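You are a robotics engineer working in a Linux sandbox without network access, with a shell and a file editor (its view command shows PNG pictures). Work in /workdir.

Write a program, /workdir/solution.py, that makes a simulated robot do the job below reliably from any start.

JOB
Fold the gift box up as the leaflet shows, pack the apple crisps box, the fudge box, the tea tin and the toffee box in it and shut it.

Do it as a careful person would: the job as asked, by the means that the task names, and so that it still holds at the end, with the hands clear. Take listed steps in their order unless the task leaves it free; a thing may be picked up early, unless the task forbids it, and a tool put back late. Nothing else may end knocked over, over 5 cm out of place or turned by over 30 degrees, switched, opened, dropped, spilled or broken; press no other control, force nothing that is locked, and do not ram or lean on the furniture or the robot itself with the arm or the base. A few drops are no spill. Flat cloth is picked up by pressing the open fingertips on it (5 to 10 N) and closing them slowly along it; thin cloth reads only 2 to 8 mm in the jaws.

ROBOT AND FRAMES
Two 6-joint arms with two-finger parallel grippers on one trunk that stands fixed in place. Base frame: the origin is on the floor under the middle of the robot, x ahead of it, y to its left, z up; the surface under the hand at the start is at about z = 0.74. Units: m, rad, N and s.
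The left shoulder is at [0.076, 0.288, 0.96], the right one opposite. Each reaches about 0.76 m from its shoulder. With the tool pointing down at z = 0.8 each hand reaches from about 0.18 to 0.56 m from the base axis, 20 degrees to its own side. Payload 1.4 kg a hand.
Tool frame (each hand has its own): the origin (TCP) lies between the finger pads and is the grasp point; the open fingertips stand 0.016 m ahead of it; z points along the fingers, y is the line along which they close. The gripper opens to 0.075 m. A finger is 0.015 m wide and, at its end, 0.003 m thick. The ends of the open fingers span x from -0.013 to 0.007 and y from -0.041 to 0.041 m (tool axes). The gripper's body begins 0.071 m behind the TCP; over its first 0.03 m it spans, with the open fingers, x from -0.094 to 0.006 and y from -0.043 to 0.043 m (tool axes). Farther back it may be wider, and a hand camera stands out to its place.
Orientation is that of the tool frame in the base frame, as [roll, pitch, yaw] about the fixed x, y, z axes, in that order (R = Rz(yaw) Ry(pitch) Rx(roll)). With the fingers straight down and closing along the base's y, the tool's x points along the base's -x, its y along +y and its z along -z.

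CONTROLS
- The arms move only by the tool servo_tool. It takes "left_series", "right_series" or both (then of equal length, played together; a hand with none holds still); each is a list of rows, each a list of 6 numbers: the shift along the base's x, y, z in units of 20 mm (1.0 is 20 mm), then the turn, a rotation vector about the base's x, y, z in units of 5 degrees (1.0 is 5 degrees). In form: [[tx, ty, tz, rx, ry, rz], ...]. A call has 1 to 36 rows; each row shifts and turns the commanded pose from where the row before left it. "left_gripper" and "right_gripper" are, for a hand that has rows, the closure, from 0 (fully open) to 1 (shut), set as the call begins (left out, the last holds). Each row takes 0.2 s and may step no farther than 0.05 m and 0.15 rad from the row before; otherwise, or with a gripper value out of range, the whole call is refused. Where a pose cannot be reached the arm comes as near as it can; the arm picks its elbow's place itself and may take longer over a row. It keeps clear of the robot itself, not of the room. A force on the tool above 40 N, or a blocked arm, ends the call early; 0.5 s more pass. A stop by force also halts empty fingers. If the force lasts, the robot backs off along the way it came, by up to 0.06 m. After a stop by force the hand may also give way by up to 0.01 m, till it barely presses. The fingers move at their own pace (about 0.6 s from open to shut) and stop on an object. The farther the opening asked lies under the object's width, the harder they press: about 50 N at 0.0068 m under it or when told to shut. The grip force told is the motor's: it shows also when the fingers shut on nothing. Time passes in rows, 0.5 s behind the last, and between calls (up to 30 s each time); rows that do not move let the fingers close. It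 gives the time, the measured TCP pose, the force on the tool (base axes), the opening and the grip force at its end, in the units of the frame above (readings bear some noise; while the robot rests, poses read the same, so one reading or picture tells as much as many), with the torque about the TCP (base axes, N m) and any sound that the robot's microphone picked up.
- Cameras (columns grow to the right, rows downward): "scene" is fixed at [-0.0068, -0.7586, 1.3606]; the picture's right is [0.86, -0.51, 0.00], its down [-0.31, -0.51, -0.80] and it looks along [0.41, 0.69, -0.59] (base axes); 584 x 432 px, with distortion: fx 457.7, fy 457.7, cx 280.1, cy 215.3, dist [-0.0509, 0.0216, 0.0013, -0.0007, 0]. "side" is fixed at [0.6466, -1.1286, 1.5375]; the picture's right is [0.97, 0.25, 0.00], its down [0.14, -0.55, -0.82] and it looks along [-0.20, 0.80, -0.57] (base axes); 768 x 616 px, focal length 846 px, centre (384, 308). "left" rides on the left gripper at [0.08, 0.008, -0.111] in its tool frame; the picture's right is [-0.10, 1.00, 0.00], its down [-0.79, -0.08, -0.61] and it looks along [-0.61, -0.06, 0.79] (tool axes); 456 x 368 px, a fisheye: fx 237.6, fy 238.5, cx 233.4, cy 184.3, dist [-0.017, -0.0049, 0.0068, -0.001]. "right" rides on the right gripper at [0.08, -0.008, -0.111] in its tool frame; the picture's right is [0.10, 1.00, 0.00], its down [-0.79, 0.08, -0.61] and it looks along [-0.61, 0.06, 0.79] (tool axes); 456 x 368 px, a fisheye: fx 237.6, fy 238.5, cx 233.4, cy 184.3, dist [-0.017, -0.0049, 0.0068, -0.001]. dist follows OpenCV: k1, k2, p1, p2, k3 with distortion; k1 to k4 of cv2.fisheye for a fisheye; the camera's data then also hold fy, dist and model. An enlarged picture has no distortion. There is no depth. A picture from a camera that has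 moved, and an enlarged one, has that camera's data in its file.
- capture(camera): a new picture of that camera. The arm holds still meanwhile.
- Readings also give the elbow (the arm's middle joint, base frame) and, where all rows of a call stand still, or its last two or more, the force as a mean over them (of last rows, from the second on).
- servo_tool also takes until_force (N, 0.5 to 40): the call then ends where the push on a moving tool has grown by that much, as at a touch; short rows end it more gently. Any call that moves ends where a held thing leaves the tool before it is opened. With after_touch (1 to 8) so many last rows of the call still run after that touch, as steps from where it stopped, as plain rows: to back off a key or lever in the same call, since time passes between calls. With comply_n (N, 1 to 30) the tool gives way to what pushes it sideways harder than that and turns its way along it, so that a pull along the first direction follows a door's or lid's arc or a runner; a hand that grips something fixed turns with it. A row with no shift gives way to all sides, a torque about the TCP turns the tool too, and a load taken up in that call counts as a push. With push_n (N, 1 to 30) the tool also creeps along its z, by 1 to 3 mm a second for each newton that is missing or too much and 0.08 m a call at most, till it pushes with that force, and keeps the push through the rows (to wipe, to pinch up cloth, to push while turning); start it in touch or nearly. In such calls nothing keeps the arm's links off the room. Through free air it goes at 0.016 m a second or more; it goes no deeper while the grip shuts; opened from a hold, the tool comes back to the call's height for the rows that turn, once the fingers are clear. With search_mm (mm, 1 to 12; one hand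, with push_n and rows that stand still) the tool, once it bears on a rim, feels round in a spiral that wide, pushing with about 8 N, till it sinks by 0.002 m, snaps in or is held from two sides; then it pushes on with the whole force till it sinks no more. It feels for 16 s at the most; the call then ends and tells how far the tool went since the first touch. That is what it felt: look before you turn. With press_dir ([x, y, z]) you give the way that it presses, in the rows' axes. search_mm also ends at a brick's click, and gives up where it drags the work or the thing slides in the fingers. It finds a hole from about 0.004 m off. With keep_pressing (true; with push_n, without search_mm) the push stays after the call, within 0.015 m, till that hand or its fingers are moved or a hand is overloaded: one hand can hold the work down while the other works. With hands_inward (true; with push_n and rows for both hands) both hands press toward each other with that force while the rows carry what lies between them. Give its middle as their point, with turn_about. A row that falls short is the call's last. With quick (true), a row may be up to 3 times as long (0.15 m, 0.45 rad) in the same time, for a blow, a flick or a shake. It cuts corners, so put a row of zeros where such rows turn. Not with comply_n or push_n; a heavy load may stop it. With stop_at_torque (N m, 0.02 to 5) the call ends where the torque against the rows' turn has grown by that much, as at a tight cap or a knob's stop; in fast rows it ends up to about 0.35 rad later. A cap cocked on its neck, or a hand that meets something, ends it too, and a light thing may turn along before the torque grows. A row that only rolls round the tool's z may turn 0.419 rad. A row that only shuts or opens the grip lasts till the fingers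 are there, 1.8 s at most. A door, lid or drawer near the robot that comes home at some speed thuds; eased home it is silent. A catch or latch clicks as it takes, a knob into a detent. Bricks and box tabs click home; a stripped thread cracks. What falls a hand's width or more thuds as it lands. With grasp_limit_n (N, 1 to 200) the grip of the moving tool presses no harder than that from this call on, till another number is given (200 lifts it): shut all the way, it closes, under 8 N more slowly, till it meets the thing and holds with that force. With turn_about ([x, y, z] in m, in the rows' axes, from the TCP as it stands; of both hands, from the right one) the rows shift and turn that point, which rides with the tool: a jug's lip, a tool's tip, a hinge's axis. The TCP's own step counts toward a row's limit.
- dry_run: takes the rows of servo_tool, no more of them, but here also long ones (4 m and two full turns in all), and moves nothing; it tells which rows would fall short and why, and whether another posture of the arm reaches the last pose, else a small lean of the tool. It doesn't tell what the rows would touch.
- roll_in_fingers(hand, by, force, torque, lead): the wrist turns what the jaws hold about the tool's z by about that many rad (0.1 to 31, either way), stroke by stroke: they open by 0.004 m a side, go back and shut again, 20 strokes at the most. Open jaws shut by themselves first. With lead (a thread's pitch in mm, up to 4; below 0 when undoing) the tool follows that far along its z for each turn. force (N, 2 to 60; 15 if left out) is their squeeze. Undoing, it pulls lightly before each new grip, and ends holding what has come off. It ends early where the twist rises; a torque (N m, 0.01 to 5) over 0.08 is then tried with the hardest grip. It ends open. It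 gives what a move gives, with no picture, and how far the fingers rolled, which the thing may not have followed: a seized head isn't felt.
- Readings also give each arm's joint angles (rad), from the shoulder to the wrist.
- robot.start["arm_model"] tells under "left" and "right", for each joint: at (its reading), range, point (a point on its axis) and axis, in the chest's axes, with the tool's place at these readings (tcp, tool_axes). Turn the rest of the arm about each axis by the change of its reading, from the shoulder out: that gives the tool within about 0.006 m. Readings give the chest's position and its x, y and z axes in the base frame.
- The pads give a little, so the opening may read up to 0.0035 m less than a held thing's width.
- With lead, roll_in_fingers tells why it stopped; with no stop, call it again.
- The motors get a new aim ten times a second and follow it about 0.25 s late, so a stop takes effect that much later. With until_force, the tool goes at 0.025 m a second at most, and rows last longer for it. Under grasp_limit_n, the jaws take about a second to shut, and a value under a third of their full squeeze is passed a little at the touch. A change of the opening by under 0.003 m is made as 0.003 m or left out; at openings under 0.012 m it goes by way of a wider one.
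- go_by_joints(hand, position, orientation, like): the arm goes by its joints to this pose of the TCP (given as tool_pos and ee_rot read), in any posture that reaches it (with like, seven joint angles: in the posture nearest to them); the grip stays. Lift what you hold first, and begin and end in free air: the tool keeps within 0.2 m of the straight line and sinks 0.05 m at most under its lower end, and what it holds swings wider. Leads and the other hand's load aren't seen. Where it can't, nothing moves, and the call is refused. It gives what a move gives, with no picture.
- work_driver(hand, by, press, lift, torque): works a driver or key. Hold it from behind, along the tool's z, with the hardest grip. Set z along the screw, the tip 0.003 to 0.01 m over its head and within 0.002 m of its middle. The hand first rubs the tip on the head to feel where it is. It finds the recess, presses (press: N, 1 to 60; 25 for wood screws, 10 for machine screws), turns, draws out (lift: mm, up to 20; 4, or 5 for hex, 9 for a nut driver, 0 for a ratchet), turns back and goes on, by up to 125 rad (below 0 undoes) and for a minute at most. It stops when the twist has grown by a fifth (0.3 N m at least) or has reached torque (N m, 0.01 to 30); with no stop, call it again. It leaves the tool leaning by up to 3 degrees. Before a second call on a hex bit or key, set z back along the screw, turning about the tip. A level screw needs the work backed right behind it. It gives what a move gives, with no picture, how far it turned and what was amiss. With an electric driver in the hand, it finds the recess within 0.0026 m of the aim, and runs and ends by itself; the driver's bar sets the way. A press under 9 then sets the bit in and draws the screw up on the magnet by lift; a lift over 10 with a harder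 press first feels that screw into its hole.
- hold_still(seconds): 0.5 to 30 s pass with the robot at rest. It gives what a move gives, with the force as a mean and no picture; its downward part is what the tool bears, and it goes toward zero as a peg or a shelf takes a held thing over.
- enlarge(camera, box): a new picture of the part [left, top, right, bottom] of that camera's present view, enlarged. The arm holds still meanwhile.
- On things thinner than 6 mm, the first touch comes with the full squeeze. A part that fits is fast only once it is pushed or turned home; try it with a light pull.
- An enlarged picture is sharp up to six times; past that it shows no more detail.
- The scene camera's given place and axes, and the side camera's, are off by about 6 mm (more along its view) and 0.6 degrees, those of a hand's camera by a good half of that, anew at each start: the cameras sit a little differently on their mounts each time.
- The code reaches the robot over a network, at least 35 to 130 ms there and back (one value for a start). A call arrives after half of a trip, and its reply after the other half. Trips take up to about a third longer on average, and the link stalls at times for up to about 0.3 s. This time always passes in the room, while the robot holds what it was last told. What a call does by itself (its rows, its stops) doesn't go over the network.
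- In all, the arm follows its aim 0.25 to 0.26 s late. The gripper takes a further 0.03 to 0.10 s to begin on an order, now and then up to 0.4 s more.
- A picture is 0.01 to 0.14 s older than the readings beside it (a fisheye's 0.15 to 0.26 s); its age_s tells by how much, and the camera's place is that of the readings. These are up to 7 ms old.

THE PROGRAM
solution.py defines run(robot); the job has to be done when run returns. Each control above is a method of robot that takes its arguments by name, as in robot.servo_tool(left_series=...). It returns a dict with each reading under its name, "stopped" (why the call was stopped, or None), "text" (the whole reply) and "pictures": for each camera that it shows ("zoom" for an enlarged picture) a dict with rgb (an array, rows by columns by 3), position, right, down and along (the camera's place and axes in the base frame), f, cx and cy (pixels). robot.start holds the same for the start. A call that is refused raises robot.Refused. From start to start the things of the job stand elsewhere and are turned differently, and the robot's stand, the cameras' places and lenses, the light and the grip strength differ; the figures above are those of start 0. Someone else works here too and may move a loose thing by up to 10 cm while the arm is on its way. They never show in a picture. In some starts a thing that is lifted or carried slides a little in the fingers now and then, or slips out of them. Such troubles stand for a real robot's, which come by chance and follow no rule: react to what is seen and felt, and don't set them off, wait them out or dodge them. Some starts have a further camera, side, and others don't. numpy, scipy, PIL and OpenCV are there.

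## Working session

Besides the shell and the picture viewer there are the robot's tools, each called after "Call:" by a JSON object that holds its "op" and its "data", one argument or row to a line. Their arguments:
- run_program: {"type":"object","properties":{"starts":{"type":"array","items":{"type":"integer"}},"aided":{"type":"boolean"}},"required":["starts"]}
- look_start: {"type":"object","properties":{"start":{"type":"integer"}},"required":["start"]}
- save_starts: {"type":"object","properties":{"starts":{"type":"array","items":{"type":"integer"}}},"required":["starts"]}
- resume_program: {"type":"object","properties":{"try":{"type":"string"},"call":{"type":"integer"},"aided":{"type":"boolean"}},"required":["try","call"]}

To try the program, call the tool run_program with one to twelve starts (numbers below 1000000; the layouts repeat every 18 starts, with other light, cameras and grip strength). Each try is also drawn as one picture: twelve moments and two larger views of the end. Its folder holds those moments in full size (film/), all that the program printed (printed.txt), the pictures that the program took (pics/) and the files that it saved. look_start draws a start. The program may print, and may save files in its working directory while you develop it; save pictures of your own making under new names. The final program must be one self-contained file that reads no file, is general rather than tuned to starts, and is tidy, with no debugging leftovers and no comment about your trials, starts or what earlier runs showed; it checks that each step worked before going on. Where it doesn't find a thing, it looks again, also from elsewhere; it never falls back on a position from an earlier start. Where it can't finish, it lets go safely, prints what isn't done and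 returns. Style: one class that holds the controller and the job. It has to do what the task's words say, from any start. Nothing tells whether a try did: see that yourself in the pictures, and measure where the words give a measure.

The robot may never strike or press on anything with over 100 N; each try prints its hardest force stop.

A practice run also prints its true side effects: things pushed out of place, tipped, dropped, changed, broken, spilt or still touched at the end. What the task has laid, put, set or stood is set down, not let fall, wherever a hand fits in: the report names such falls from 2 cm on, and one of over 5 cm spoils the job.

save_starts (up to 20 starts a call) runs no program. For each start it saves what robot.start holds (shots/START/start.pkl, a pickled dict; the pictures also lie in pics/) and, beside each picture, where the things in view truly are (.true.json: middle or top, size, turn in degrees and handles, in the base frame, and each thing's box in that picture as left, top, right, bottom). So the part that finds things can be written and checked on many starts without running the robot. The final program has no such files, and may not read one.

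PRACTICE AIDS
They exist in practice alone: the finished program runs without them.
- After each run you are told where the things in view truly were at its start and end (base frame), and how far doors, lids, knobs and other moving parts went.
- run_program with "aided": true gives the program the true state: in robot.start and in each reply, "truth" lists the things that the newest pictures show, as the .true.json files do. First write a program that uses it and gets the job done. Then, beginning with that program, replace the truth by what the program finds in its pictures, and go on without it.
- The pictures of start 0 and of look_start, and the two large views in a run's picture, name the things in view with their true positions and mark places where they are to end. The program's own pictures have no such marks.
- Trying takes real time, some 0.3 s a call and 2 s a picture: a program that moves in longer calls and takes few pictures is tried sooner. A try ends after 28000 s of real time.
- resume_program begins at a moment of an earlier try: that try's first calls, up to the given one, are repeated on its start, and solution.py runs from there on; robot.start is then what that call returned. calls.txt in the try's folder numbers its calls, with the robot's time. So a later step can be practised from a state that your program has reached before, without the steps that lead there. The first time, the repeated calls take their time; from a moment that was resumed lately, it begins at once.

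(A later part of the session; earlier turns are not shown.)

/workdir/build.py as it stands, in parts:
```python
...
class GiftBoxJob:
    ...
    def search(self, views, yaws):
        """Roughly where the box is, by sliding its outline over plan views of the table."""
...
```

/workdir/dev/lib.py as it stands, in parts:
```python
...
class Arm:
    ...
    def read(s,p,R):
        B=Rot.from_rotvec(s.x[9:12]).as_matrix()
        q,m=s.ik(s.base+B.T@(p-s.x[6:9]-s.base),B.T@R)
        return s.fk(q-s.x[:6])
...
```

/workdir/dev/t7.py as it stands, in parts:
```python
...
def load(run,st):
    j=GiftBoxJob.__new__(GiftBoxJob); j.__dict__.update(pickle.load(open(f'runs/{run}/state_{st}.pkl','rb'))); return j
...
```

```bash
cd /workdir && cat src/dev_base.py src/dev_more.py
```

```text
# ======================================================================== DEV ONLY
import pickle, base64, traceback
STATE = None  # STATE_HERE


class Counter:
    def __init__(s, robot, n=0):
        s._r, s.n, s.start, s.Refused, s.log = robot, n, robot.start, robot.Refused, []

    truth = []

    def __getattr__(s, name):
        def call(**k):
            s.n += 1
            try:
                r = getattr(s._r, name)(**k)
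            except s.Refused as e:
                print('  !! refused', s.n, name, str(e)[:200])
                raise
            if r.get('stopped') or 'out of reach' in r['text']:
                print('  !! call', s.n, name, r.get('stopped'), [l[:260] for l in r['text'].split('\n') if 'out of reach' in l][:1])
            if 'truth' in r: s.truth = r['truth'] or s.truth
            s.log.append((s.n, name, {a: b for a, b in r.items() if a != 'pictures'}))
            return r
        return call


KEEP = 'errors scene_error command adrift box first_place folds items ears gauge cams anchor'.split()


class Dev(GiftBoxJob):
    verbose = True

    def __init__(s, robot):
        st = pickle.loads(base64.b64decode(STATE[min(STATE, key=lambda c: abs(c - robot.start['clock']))])) if STATE else {}
        super().__init__(Counter(robot, st.pop('n', 0)))
        s.gauge = None
        s.cams = {c: {k: (v.shape if k == 'rgb' else v) for k, v in p.items()} for c, p in robot.start['pictures'].items()}
        s.__dict__.update(st)
        if st: pickle.dump(dict(st, n=s.robot.n), open('state_%d.pkl' % s.robot.n, 'wb'))

    def mark(s, tag):
        print('== %s  call %d  t=%.0f' % (tag, s.robot.n, s.reply['clock']))
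        pickle.dump(dict({k: getattr(s, k) for k in KEEP}, n=s.robot.n), open('state_%d.pkl' % s.robot.n, 'wb'))
        pickle.dump(s.robot.log, open('log.pkl', 'wb'))

    def truth(s, r=None):
        return {t['name'].replace('gift box ', ''): t for t in s.robot.truth}

    def true_box(s, T):
        b = T['gift box']
        p = np.array([b['centre'][0] * 1000, b['centre'][1] * 1000, (b['yaw'] + 270) % 360 - 180])
        if s.gauge is None:
            s.gauge = p.copy(), s.box.copy()
        a, e = s.gauge
        return np.r_[e[:2] + turn(Z, e[2] - a[2])[:2, :2] @ (p - a)[:2], p[2] + e[2] - a[2]]

    def angles(s, T):
        ab = lambda n: ''.join(w[0] for w in n.split()) if n != 'lid' else n
        return ' '.join(sorted('%s=%.0f' % (ab(k), t['now']) for k, t in T.items() if 'now' in t and abs(t['now']) > 1.5))

    def peek(s, tag='', at=(0, 0, 30), size=400):
        cam = 'side' if 'side' in s.cams else 'scene'
        c = s.cams[cam]
        d = (s.world(at) + TABLE) / 1000 - c['position']
        z = d @ c['along']
        H, W = c['rgb'][:2]
        x, y, w = c['cx'] + c['f'] * (d @ c['right']) / z, c['cy'] + c['f'] * (d @ c['down']) / z, c['f'] * size / 2000 / z
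        r = s.robot.enlarge(camera=cam, box=[int(max(0, x - w)), int(max(0, y - w * H / W)), int(min(W, x + w)), int(min(H, y + w * H / W))])
        T = s.truth(r)
        print('  [%d] %s: %s' % (s.robot.n, tag, s.angles(T)), *(['| err %.0f %.0f %.1f' % tuple(s.true_box(T) - s.box), 'tilt', T['gift box']['tilt']] if 'gift box' in T else []),
              'gaps %.1f %.1f' % (s.gap('left'), s.gap('right')))
        cv2.imwrite('peek_%03d.jpg' % s.robot.n, list(r['pictures'].values())[0]['rgb'][..., ::-1])

    def tell(s, tag, hand, part=(0, 0, 0)):
        print('    %s %s tip' % (tag, hand[0]), np.round(s.tip(hand, part), 1), 'F', np.round(s.axes().T @ s.reply[hand + '_wrist_force'], 1), 'gap %.1f' % s.gap(hand))

    def survey(s):
        super().survey()
        s.gauge = None
        s.peek('surveyed')

    def adjust(s, views):
        m = super().adjust(views)
        print('  adjust', len(views), np.round(s.box, 1), np.round(m, 1))
        return m

    def report(s, views, f, loose):
        sd = np.sqrt(np.diag(f[4]))
        T = s.truth()
        print('  [%d] fit' % s.robot.n, ''.join(v['camera'][0] for v in views), 'n', f[3], '%.0f %.0f %.1f' % tuple(f[0]), 'moved %.0f %.0f %.1f' % tuple(f[0] - s.box),
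              ' '.join('%s=%.0f(%.0f)' % (k if type(k) is str else k[0] + '%+d' % k[1], f[1][k], e) for k, e in zip(loose, sd[3:])),
              *(['| err %.1f %.1f %.1f' % tuple(s.true_box(T) - f[0]), s.angles(T)] if 'gift box' in T else []))
        for v, e in zip(views, f[2]):
            im = np.ascontiguousarray(v['rgb'].copy())
            fr = s.frames(f[0], f[1])
            for pts, col in ((s.project(v, e, s.placed(fr, RIM_HALF, RIM))[::2], (255, 0, 255)), (s.edges(v, e, fr, 3)[3], (0, 255, 0))):
                for q in pts:
                    if abs(q).max() < 2000:
                        cv2.circle(im, (int(q[0] + .5), int(q[1] + .5)), 0, col, -1)
            cv2.imwrite('fit_%03d_%s.png' % (s.robot.n, v['camera']), im[..., ::-1])
        pickle.dump(([{k: x for k, x in v.items() if k not in ('colour', 'vivid', 'light', 'tint')} for v in views], s.box, s.folds, loose), open('views_%03d.pkl' % s.robot.n, 'wb'))

    def sight(s, name, views):
        m = super().sight(name, views)
        T = s.truth().get(name)
        print('  [%d] sight %s misfit %.3f' % (s.robot.n, name, m), np.round(s.items.get(name, 0)), *(['true', T['centre'], T['yaw'], T['tilt']] if T else []), 'gaps %.1f %.1f' % (s.gap('left'), s.gap('right')))
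        return m

    def go(s, *steps):
        try:
            for step in steps:
                name, *args = (step,) if type(step) is str else step
                getattr(s, name)(*args)
                s.mark(step)
        except Exception:
            print(traceback.format_exc()[-500:])
            pickle.dump(s.robot.log, open('log.pkl', 'wb'))
            s.peek('failed')


    def eyeshot(s, tag, hand='right', part=(0, 0, 0), w=45):
        v = s.look(hand)
        tip, tool = s.pose(hand)
        x, y = s.project(v, s.eye(v), tip + tool @ np.asarray(part, float))
        r = s.robot.enlarge(camera=hand, box=[int(x - w), int(y - w * .8), int(x + w), int(y + w * .8)])
        print('  [%d] eye %s' % (s.robot.n, tag), s.angles(s.truth()))
        s.tell('pad', hand, part)
        cv2.imwrite('eye_%03d.jpg' % s.robot.n, list(r['pictures'].values())[0]['rgb'][..., ::-1])

    def e1(s):
        s.hold('left', [16, 2, 4], tilt(-55, 9, 35), (-8, 0, -23), look=False)
        s.approach('right', shifted(s.at_front(0, 72), Z * 125), FULL_GAP, height=110)
        s.locate('right')
        push = lambda *a, **k: s.at_front(*a, **k, v=-34)
        part = fingertip(tilt(105, -10, -25), -X, 40) + 5 * X
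        s.move('right', [shifted(push(0, 71), Z * 12)] * 2, 40, step=25)
        s.move('right', [push(2, 71)] + [push(0, 71, down=4)] * 2 + [push(0, 62, f, down=3) for f in (3, 6, 9, 12, 15, 15)])
        s.tell('edge', 'right', part)
        for a0 in range(0, 72, 8):
            s.move('right', [push(a, 62, np.interp(a, [20, 70], [15, 9]), min(a / 4, 3)) for a in (a0 + 4, a0 + 8)], step=6)
            s.tell('a%d' % (a0 + 8), 'right', part)
        s.peek('up')
        s.move('right', [push(68, 62), push(55, 85)], step=12)
        s.folds['front'] = 36
        s.unhold('left')
        s.front_wall()
Springback (ear,start0): set ~ 0.6*(max-12deg) (57->26,85->44,109->58,127->69,145->80,162->90), no creep. ~1.45 Nm/rad per m crease.
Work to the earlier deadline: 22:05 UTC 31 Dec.
## Plan
0 find blank, calibrate, clear items. 1 back ears set 90 on table. 2 raise back wall by ear handle. 3 front wall overfold, front ears. 4 side walls roll over. 5 pack. 6 wings, flap, lid.
```

```bash
cd /workdir && cat > /tmp/a.py <<'E'
import pickle,glob,re,sys
for d in sorted(glob.glob('runs/099_start*')+glob.glob('runs/100_start*')):
    try: L=pickle.load(open(d+'/log.pkl','rb'))
    except Exception as e: continue
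    txt=open(d+'/printed.txt').read()
    m=re.search(r'\[(\d+)\] walls upright',txt)
    if not m: continue
    c0=int(m.group(1))
    tags={int(a):b for a,b in re.findall(r'\[(\d+)\] ([a-z 0-9]+):',txt)}
    print(d)
    n=0
    for c,name,r in L:
        if c<c0 or 'truth' not in r or not r['truth']: continue
        T={t['name'].replace('gift box ',''):t for t in r['truth']}
        g=lambda k: ('%.1f'%T[k]['now']) if k in T else '-'
        if n==0 and d.endswith('start2'): print(list(T))
        tag=tags.get(c,name)
        if tag.startswith('pressed') or tag in('funnel','outer up'): continue
        print('   ',c,tag,'bw',g('back wall'),'fw',g('front wall'),'low',g('left outer wall'),'lwt',g('left wall top'),'liw',g('left inner wall'),'| row',g('right outer wall'),'rwt',g('right wall top'),'riw',g('right inner wall'))
        n+=1
        if n>8: break
E
python3 /tmp/a.py
```

```text
runs/099_start1
    396 walls upright bw - fw - low - lwt 38.1 liw 0.3 | row 41.5 rwt 42.1 riw 0.0
    397 servo_tool bw 92.2 fw 91.4 low - lwt - liw 0.3 | row 41.5 rwt 42.1 riw 0.0
    398 hold_still bw 92.2 fw 91.4 low - lwt - liw 0.3 | row 41.5 rwt 42.1 riw 0.0
    399 capture bw 92.2 fw 91.4 low - lwt - liw 0.3 | row 41.5 rwt 42.1 riw 0.0
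    400 servo_tool bw - fw 91.4 low - lwt 38.1 liw 0.3 | row 41.5 rwt 42.1 riw 0.0
    401 servo_tool bw - fw 91.4 low 39.9 lwt 38.1 liw 0.3 | row 41.5 rwt 42.1 riw 0.0
    402 servo_tool bw - fw - low 78.8 lwt 42.7 liw 1.3 | row 41.5 rwt 42.1 riw 0.0
    404 servo_tool bw - fw - low 81.8 lwt 53.5 liw 3.1 | row 41.5 rwt 42.1 riw -
    405 servo_tool bw - fw - low 82.9 lwt 62.4 liw 6.0 | row 41.5 rwt 42.1 riw -
runs/099_start10
    431 walls upright bw - fw - low - lwt 42.0 liw -0.1 | row 41.9 rwt 40.6 riw 0.3
    432 servo_tool bw 92.2 fw 92.2 low - lwt - liw -0.1 | row 41.9 rwt 40.6 riw 0.3
    433 hold_still bw 92.2 fw 92.2 low - lwt - liw -0.1 | row 41.9 rwt 40.6 riw 0.3
    434 capture bw 92.2 fw 92.2 low - lwt - liw -0.1 | row 41.9 rwt 40.6 riw 0.3
    435 servo_tool bw - fw 92.2 low - lwt 42.0 liw -0.1 | row 41.9 rwt 40.6 riw 0.3
    436 servo_tool bw - fw 92.2 low 41.8 lwt 42.0 liw -0.1 | row 41.9 rwt 40.6 riw 0.3
    437 servo_tool bw - fw - low 74.5 lwt 53.3 liw 1.8 | row 41.9 rwt 40.6 riw 0.3
    439 servo_tool bw - fw - low 78.3 lwt 60.2 liw 3.3 | row 41.9 rwt 40.6 riw -
    440 servo_tool bw - fw - low 80.0 lwt 67.5 liw 5.6 | row 41.9 rwt 40.6 riw -
runs/099_start12
    399 walls upright bw - fw - low - lwt 41.1 liw 0.4 | row 41.7 rwt 38.1 riw 0.4
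    400 servo_tool bw 92.2 fw 92.2 low - lwt - liw 0.4 | row 41.7 rwt 38.1 riw 0.4
    401 hold_still bw 92.2 fw 92.2 low - lwt - liw 0.4 | row 41.7 rwt 38.1 riw 0.4
    402 capture bw 92.2 fw 92.2 low - lwt - liw 0.4 | row 41.7 rwt 38.1 riw 0.4
    403 servo_tool bw - fw 92.2 low - lwt 41.1 liw 0.4 | row 41.7 rwt 38.1 riw 0.4
    404 servo_tool bw - fw 92.2 low 42.2 lwt 41.1 liw 0.4 | row 41.7 rwt 38.1 riw 0.4
    405 servo_tool bw - fw - low 79.1 lwt 49.9 liw 1.3 | row 41.7 rwt 38.1 riw 0.4
    407 servo_tool bw - fw - low 81.4 lwt 58.5 liw 3.3 | row 41.7 rwt 38.1 riw -
    408 servo_tool bw - fw - low 82.0 lwt 66.8 liw 6.5 | row 41.7 rwt 38.1 riw -
runs/099_start16
    398 walls upright bw - fw - low - lwt 35.4 liw 1.4 | row 42.0 rwt 41.7 riw 0.1
    399 servo_tool bw 92.2 fw 91.0 low - lwt - liw 1.4 | row 42.0 rwt 41.7 riw 0.1
    400 hold_still bw 92.2 fw 91.0 low - lwt - liw 1.4 | row 42.0 rwt 41.7 riw 0.1
    401 capture bw 92.2 fw 91.0 low - lwt - liw 1.4 | row 42.0 rwt 41.7 riw 0.1
    402 servo_tool bw - fw 91.0 low - lwt 35.4 liw 1.4 | row 42.0 rwt 41.7 riw 0.1
    403 servo_tool bw - fw 91.0 low 40.4 lwt 35.4 liw 1.4 | row 42.0 rwt 41.7 riw 0.1
    404 servo_tool bw - fw - low 80.3 lwt 39.8 liw 2.1 | row 42.0 rwt 41.7 riw 0.1
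    406 servo_tool bw - fw - low 83.6 lwt 49.6 liw 4.1 | row 42.0 rwt 41.7 riw 0.1
    407 servo_tool bw - fw - low 84.9 lwt 58.5 liw 7.7 | row 41.9 rwt 41.6 riw -
runs/099_start17
    390 walls upright bw - fw - low - lwt 42.0 liw 0.2 | row 41.7 rwt 41.9 riw 0.4
    391 servo_tool bw 92.2 fw 91.8 low - lwt - liw 0.2 | row 41.7 rwt 41.9 riw 0.4
    392 hold_still bw 92.2 fw 91.8 low - lwt - liw 0.2 | row 41.7 rwt 41.9 riw 0.4
    393 capture bw 92.2 fw 91.8 low - lwt - liw 0.2 | row 41.7 rwt 41.9 riw 0.4
    394 servo_tool bw - fw 91.8 low - lwt 42.0 liw 0.2 | row 41.7 rwt 41.9 riw 0.4
    395 servo_tool bw - fw 91.8 low 41.7 lwt 42.0 liw 0.2 | row 41.7 rwt 41.9 riw 0.4
    396 servo_tool bw - fw - low 78.9 lwt 50.6 liw 1.2 | row 41.7 rwt 41.9 riw 0.4
    398 servo_tool bw - fw - low 82.3 lwt 58.3 liw 2.8 | row 41.7 rwt 41.9 riw 0.4
    399 servo_tool bw - fw - low 83.0 lwt 66.3 liw 5.9 | row 41.7 rwt 41.9 riw 0.4
runs/099_start2
['gift box', 'apple crisps box', 'inside', 'fudge box', 'tea tin', 'toffee box', 'right outer wall', 'right front ear', 'right back ear', 'right wall top', 'right inner wall', 'left lid wing', 'left inner wall', 'right lid wing', 'left wall top', 'left front ear']
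    409 walls upright bw - fw - low - lwt 42.3 liw -0.1 | row 41.9 rwt 40.2 riw 0.1
    410 servo_tool bw 92.2 fw 92.2 low - lwt - liw -0.1 | row 41.9 rwt 40.2 riw 0.1
    411 hold_still bw 92.2 fw 92.2 low - lwt - liw -0.1 | row 41.9 rwt 40.2 riw 0.1
    412 capture bw 92.2 fw 92.2 low - lwt - liw -0.1 | row 41.9 rwt 40.2 riw 0.1
    413 servo_tool bw - fw 92.2 low - lwt 42.3 liw -0.1 | row 41.9 rwt 40.2 riw 0.1
    414 servo_tool bw - fw 92.2 low 42.2 lwt 42.3 liw -0.1 | row 41.9 rwt 40.2 riw 0.1
    415 servo_tool bw - fw - low 76.3 lwt 53.0 liw 1.4 | row 41.9 rwt 40.2 riw 0.1
    417 servo_tool bw - fw - low 80.0 lwt 59.1 liw 3.0 | row 41.9 rwt 40.2 riw -
    418 servo_tool bw - fw - low 81.2 lwt 65.7 liw 5.5 | row 41.9 rwt 40.2 riw -
runs/099_start4
    440 walls upright bw - fw - low - lwt 40.3 liw 0.3 | row 40.6 rwt 38.4 riw 0.2
    441 servo_tool bw 92.0 fw 90.9 low - lwt - liw 0.3 | row 40.6 rwt 38.4 riw 0.2
    442 hold_still bw 92.0 fw 90.9 low - lwt - liw 0.2 | row 40.6 rwt 38.4 riw 0.2
    443 capture bw 92.0 fw 90.9 low - lwt - liw 0.2 | row 40.6 rwt 38.4 riw 0.2
    444 servo_tool bw - fw 91.0 low - lwt 40.3 liw 0.2 | row 40.6 rwt 38.4 riw 0.2
    445 servo_tool bw - fw 91.0 low 40.9 lwt 40.3 liw 0.2 | row 40.6 rwt 38.4 riw 0.2
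    446 servo_tool bw - fw - low 77.8 lwt 48.7 liw 1.3 | row 40.6 rwt 38.4 riw 0.2
    448 servo_tool bw - fw - low 82.3 lwt 54.9 liw 2.7 | row 40.6 rwt 38.4 riw -
    449 servo_tool bw - fw - low 83.8 lwt 63.5 liw 5.7 | row 40.6 rwt 38.3 riw -
runs/099_start6
    420 walls upright bw - fw - low - lwt 36.9 liw 0.3 | row 41.2 rwt 40.8 riw 0.2
    421 servo_tool bw 92.2 fw 90.8 low - lwt - liw 0.3 | row 41.2 rwt 40.8 riw 0.2
    422 hold_still bw 92.2 fw 90.8 low - lwt - liw 0.3 | row 41.2 rwt 40.8 riw 0.2
    423 capture bw 92.2 fw 90.8 low - lwt - liw 0.3 | row 41.2 rwt 40.8 riw 0.2
    424 servo_tool bw - fw 90.8 low - lwt 36.9 liw 0.3 | row 41.2 rwt 40.8 riw 0.2
    425 servo_tool bw - fw 90.8 low 40.8 lwt 36.9 liw 0.3 | row 41.2 rwt 40.8 riw 0.2
    426 servo_tool bw - fw - low 77.8 lwt 45.9 liw 1.5 | row 41.2 rwt 40.8 riw 0.2
    428 servo_tool bw - fw - low 82.3 lwt 51.1 liw 3.1 | row 41.2 rwt 40.8 riw 0.2
    429 servo_tool bw - fw - low 84.5 lwt 59.0 liw 5.6 | row 41.2 rwt 40.7 riw -
runs/100_start11
    385 walls upright bw - fw - low - lwt 39.7 liw 0.3 | row 41.3 rwt 36.2 riw 0.4
    386 servo_tool bw 92.2 fw 92.2 low - lwt - liw 0.3 | row 41.3 rwt 36.2 riw 0.4
    387 hold_still bw 92.2 fw 92.2 low - lwt - liw 0.3 | row 41.3 rwt 36.2 riw 0.4
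    388 capture bw 92.2 fw 92.2 low - lwt - liw 0.3 | row 41.3 rwt 36.2 riw 0.4
    389 servo_tool bw - fw 92.2 low - lwt 39.7 liw 0.3 | row 41.3 rwt 36.2 riw 0.4
    390 servo_tool bw - fw 92.2 low 40.7 lwt 39.7 liw 0.3 | row 41.3 rwt 36.2 riw 0.4
    391 servo_tool bw - fw - low 77.3 lwt 48.1 liw 1.4 | row 41.3 rwt 36.2 riw 0.4
    393 servo_tool bw - fw - low 80.7 lwt 55.1 liw 2.8 | row 41.3 rwt 36.2 riw -
    394 servo_tool bw - fw - low 82.3 lwt 63.4 liw 6.0 | row 41.3 rwt 36.2 riw -
runs/100_start15
    431 walls upright bw - fw - low - lwt 36.8 liw 0.5 | row 40.9 rwt 41.1 riw 0.4
    432 servo_tool bw 92.2 fw 92.2 low - lwt - liw 0.5 | row 40.9 rwt 41.1 riw 0.4
    433 hold_still bw 92.2 fw 92.2 low - lwt - liw 0.5 | row 40.9 rwt 41.1 riw 0.4
    434 capture bw 92.2 fw 92.2 low - lwt - liw 0.5 | row 40.9 rwt 41.1 riw 0.4
    435 servo_tool bw - fw 92.2 low - lwt 36.8 liw 0.5 | row 40.9 rwt 41.1 riw 0.4
    436 servo_tool bw - fw 92.2 low 41.7 lwt 36.8 liw 0.5 | row 40.9 rwt 41.1 riw 0.4
    437 servo_tool bw - fw - low 81.0 lwt 43.7 liw 1.5 | row 40.9 rwt 41.1 riw 0.4
    439 servo_tool bw - fw - low 83.6 lwt 51.8 liw 3.3 | row 40.9 rwt 41.1 riw -
    440 servo_tool bw - fw - low 84.6 lwt 60.6 liw 6.9 | row 40.9 rwt 41.1 riw -
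runs/100_start17
    381 walls upright bw - fw - low - lwt 41.3 liw 0.1 | row 41.3 rwt 42.3 riw 0.3
    382 servo_tool bw 92.2 fw 91.5 low - lwt - liw 0.1 | row 41.3 rwt 42.3 riw 0.3
    383 hold_still bw 92.2 fw 91.5 low - lwt - liw 0.1 | row 41.3 rwt 42.3 riw 0.3
    384 capture bw 92.2 fw 91.5 low - lwt - liw 0.1 | row 41.3 rwt 42.3 riw 0.3
    385 servo_tool bw - fw 91.5 low - lwt 41.3 liw 0.1 | row 41.3 rwt 42.3 riw 0.3
    386 servo_tool bw - fw 91.5 low 41.7 lwt 41.3 liw 0.1 | row 41.3 rwt 42.3 riw 0.3
    387 servo_tool bw - fw - low 76.5 lwt 50.6 liw 1.4 | row 41.3 rwt 42.3 riw 0.3
    389 servo_tool bw - fw - low 80.8 lwt 58.5 liw 3.2 | row 41.3 rwt 42.3 riw 0.3
    390 servo_tool bw - fw - low 81.7 lwt 66.3 liw 6.0 | row 41.3 rwt 42.3 riw -
runs/100_start2
['gift box', 'apple crisps box', 'inside', 'fudge box', 'tea tin', 'toffee box', 'right outer wall', 'right front ear', 'right back ear', 'right wall top', 'right inner wall', 'left inner wall', 'left lid wing', 'left wall top', 'right lid wing', 'left front ear']
    409 walls upright bw - fw - low - lwt 40.5 liw 0.1 | row 42.2 rwt 41.1 riw 0.1
    410 servo_tool bw 92.2 fw 92.2 low - lwt - liw 0.1 | row 42.2 rwt 41.1 riw 0.1
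    411 hold_still bw 92.2 fw 92.2 low - lwt - liw 0.1 | row 42.2 rwt 41.1 riw 0.1
    412 capture bw 92.2 fw 92.2 low - lwt - liw 0.1 | row 42.2 rwt 41.1 riw 0.1
    413 servo_tool bw - fw 92.2 low - lwt 40.5 liw 0.1 | row 42.2 rwt 41.1 riw 0.1
    414 servo_tool bw - fw 92.2 low 42.3 lwt 40.5 liw 0.1 | row 42.2 rwt 41.1 riw 0.1
    415 servo_tool bw - fw - low 79.6 lwt 47.6 liw 1.1 | row 42.2 rwt 41.1 riw 0.1
    417 servo_tool bw - fw - low 82.6 lwt 55.1 liw 2.8 | row 42.2 rwt 41.1 riw -
    418 servo_tool bw - fw - low 83.4 lwt 63.2 liw 6.0 | row 42.2 rwt 41.1 riw -
```

```bash
cd /workdir && cat > /tmp/a.py <<'E'
import pickle,glob,re,sys
for d in sorted(glob.glob('runs/099_start*')+glob.glob('runs/100_start*')):
    try: L=pickle.load(open(d+'/log.pkl','rb'))
    except Exception as e: continue
    txt=open(d+'/printed.txt').read()
    m=re.search(r'\[(\d+)\] outer up',txt)
    if not m: continue
    c0=int(m.group(1))
    c1=int(re.search(r'\[(\d+)\] latched',txt).group(1))
    tags={int(a):b for a,b in re.findall(r'\[(\d+)\] ([a-z 0-9]+):',txt)}
    out=[];walls=[]
    for c,name,r in L:
        if c<c0 or c>c1+9 or 'truth' not in r or not r['truth']: continue
        T={t['name'].replace('gift box ',''):t for t in r['truth']}
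        g=lambda k: ('%.1f'%T[k]['now']) if k in T else '-'
        w=(g('back wall'),g('front wall'))
        if w!=('-','-') and (not walls or walls[-1][1]!=w): walls.append((c,w))
        s='%s/%s'%(g('left wall top'),g('left inner wall'))
        if c<=c0+16 or c==c1:
          if not out or out[-1]!=s: out.append(s+('*' if 'click' in r['text'] else ''))
    print(d[5:],re.search(r'latched (\d)',txt).group(1),c0,c1,' '.join(out),walls)
E
python3 /tmp/a.py
```

```text
099_start1 0 407 470 66.0/8.9 73.8/13.3 77.2/21.3 75.4/67.8 74.5/79.2 74.5/79.1 73.5/98.7 69.3/110.8 69.6/103.9 69.1/110.9 69.3/110.8 66.6/99.4 [(472, ('91.4', '91.0')), (473, ('91.4', '91.1')), (475, ('-', '91.1'))]
099_start10 0 442 504 69.4/7.8 79.7/11.1 81.7/16.0 66.3/73.0 63.5/87.5 63.5/87.4 63.2/108.2 63.2/108.1 65.2/114.6 65.9/107.6 66.8/113.1 67.1/112.9 67.3/112.6 67.4/112.6 67.8/112.2 69.5/107.0 [(506, ('91.3', '91.3')), (507, ('91.4', '91.3')), (510, ('-', '91.3'))]
099_start12 2 410 452 69.3/8.4 77.9/11.8 81.9/14.4 77.2/62.5 76.0/75.6 76.1/75.5 76.3/94.2 74.7/96.9 74.6/97.0 69.5/110.5 69.2/109.4 69.2/110.8 69.2/110.9 69.2/110.8 80.2/99.1 [(457, ('-', '91.2')), (458, ('91.1', '91.2')), (461, ('-', '91.2'))]
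099_start16 2 409 431 62.0/11.2 69.5/15.1 88.1/30.9 81.7/64.9 82.0/73.0 81.7/86.0 69.6/110.5 69.3/109.3 69.5/110.6 69.6/110.4 69.9/110.2 70.4/109.7 90.5/88.8 [(436, ('-', '90.6')), (437, ('90.8', '90.6')), (440, ('-', '90.6'))]
099_start17 0 401 463 68.6/8.4 77.1/12.5 82.6/37.8 73.3/71.9 73.6/80.1 73.7/80.1 74.1/97.8 69.4/110.6 69.6/104.9 69.2/110.8 69.6/107.7 [(465, ('91.4', '91.3'))]
099_start2 0 420 482 69.2/7.7 78.3/10.2 81.6/16.2 66.5/75.5 65.3/87.4 65.4/87.3 65.7/106.1 68.5/111.5 68.8/105.3 69.3/110.7 69.2/110.8 69.0/111.0 69.5/107.1 [(484, ('91.3', '91.3')), (487, ('-', '91.3'))]
099_start4 2 451 473 68.2/8.2 77.3/11.9 83.5/34.5 75.0/72.1 76.5/78.3 76.0/94.7 69.4/110.6 70.5/103.3 69.3/110.7 69.6/110.4 69.7/110.4 70.3/109.8 71.5/108.5 80.1/99.1 [(478, ('-', '90.6')), (479, ('91.1', '90.6')), (482, ('-', '90.6'))]
099_start6 2 431 453 64.5/8.6 68.3/13.9 80.3/39.5 80.0/64.0 78.4/74.1 78.4/74.0 77.8/91.8 69.5/110.6 68.2/105.4 69.3/110.7 69.4/110.6 70.1/109.9 70.9/109.2 79.6/99.6 [(458, ('-', '90.5')), (459, ('91.1', '90.5')), (462, ('-', '90.5'))]
100_start11 0 396 444 66.9/8.7 72.9/12.6 81.6/15.5 71.7/67.2 69.1/82.4 69.2/103.1 69.3/110.7 69.6/106.6 69.5/108.7 69.5/108.8 69.5/108.9 67.5/98.7 [(446, ('91.3', '91.3')), (449, ('-', '91.3'))]
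100_start15 2 442 463 64.0/10.3 73.5/12.8 80.2/15.3 80.0/63.0 78.3/73.6 75.2/95.9 69.4/110.6 69.4/109.1 69.8/110.3 69.8/110.2 71.7/108.4 71.8/108.3 77.9/102.4 78.0/102.3 79.9/100.4* 81.0/98.3 [(468, ('-', '91.2')), (469, ('91.0', '91.2')), (472, ('-', '91.2'))]
100_start17 0 392 441 69.2/8.4 78.3/11.5 80.7/17.2 74.0/65.5 73.1/78.7 74.4/97.3 69.4/110.6 69.9/105.8 69.4/107.0 69.4/107.1 69.6/107.4 69.7/107.5 69.8/107.5 70.7/108.3 [(443, ('91.3', '91.2')), (445, ('91.4', '91.2'))]
100_start2 2 420 442 67.3/8.9 76.0/11.9 81.7/14.4 78.3/61.1 77.1/76.6 76.4/94.1 74.2/97.6 69.5/110.6 69.3/109.4 69.9/110.1 70.9/109.2 71.0/109.1 77.5/102.8 77.6/102.7 80.6/98.6 [(447, ('-', '91.2')), (448, ('91.1', '91.2')), (449, ('91.0', '91.2')), (451, ('-', '91.2'))]
```

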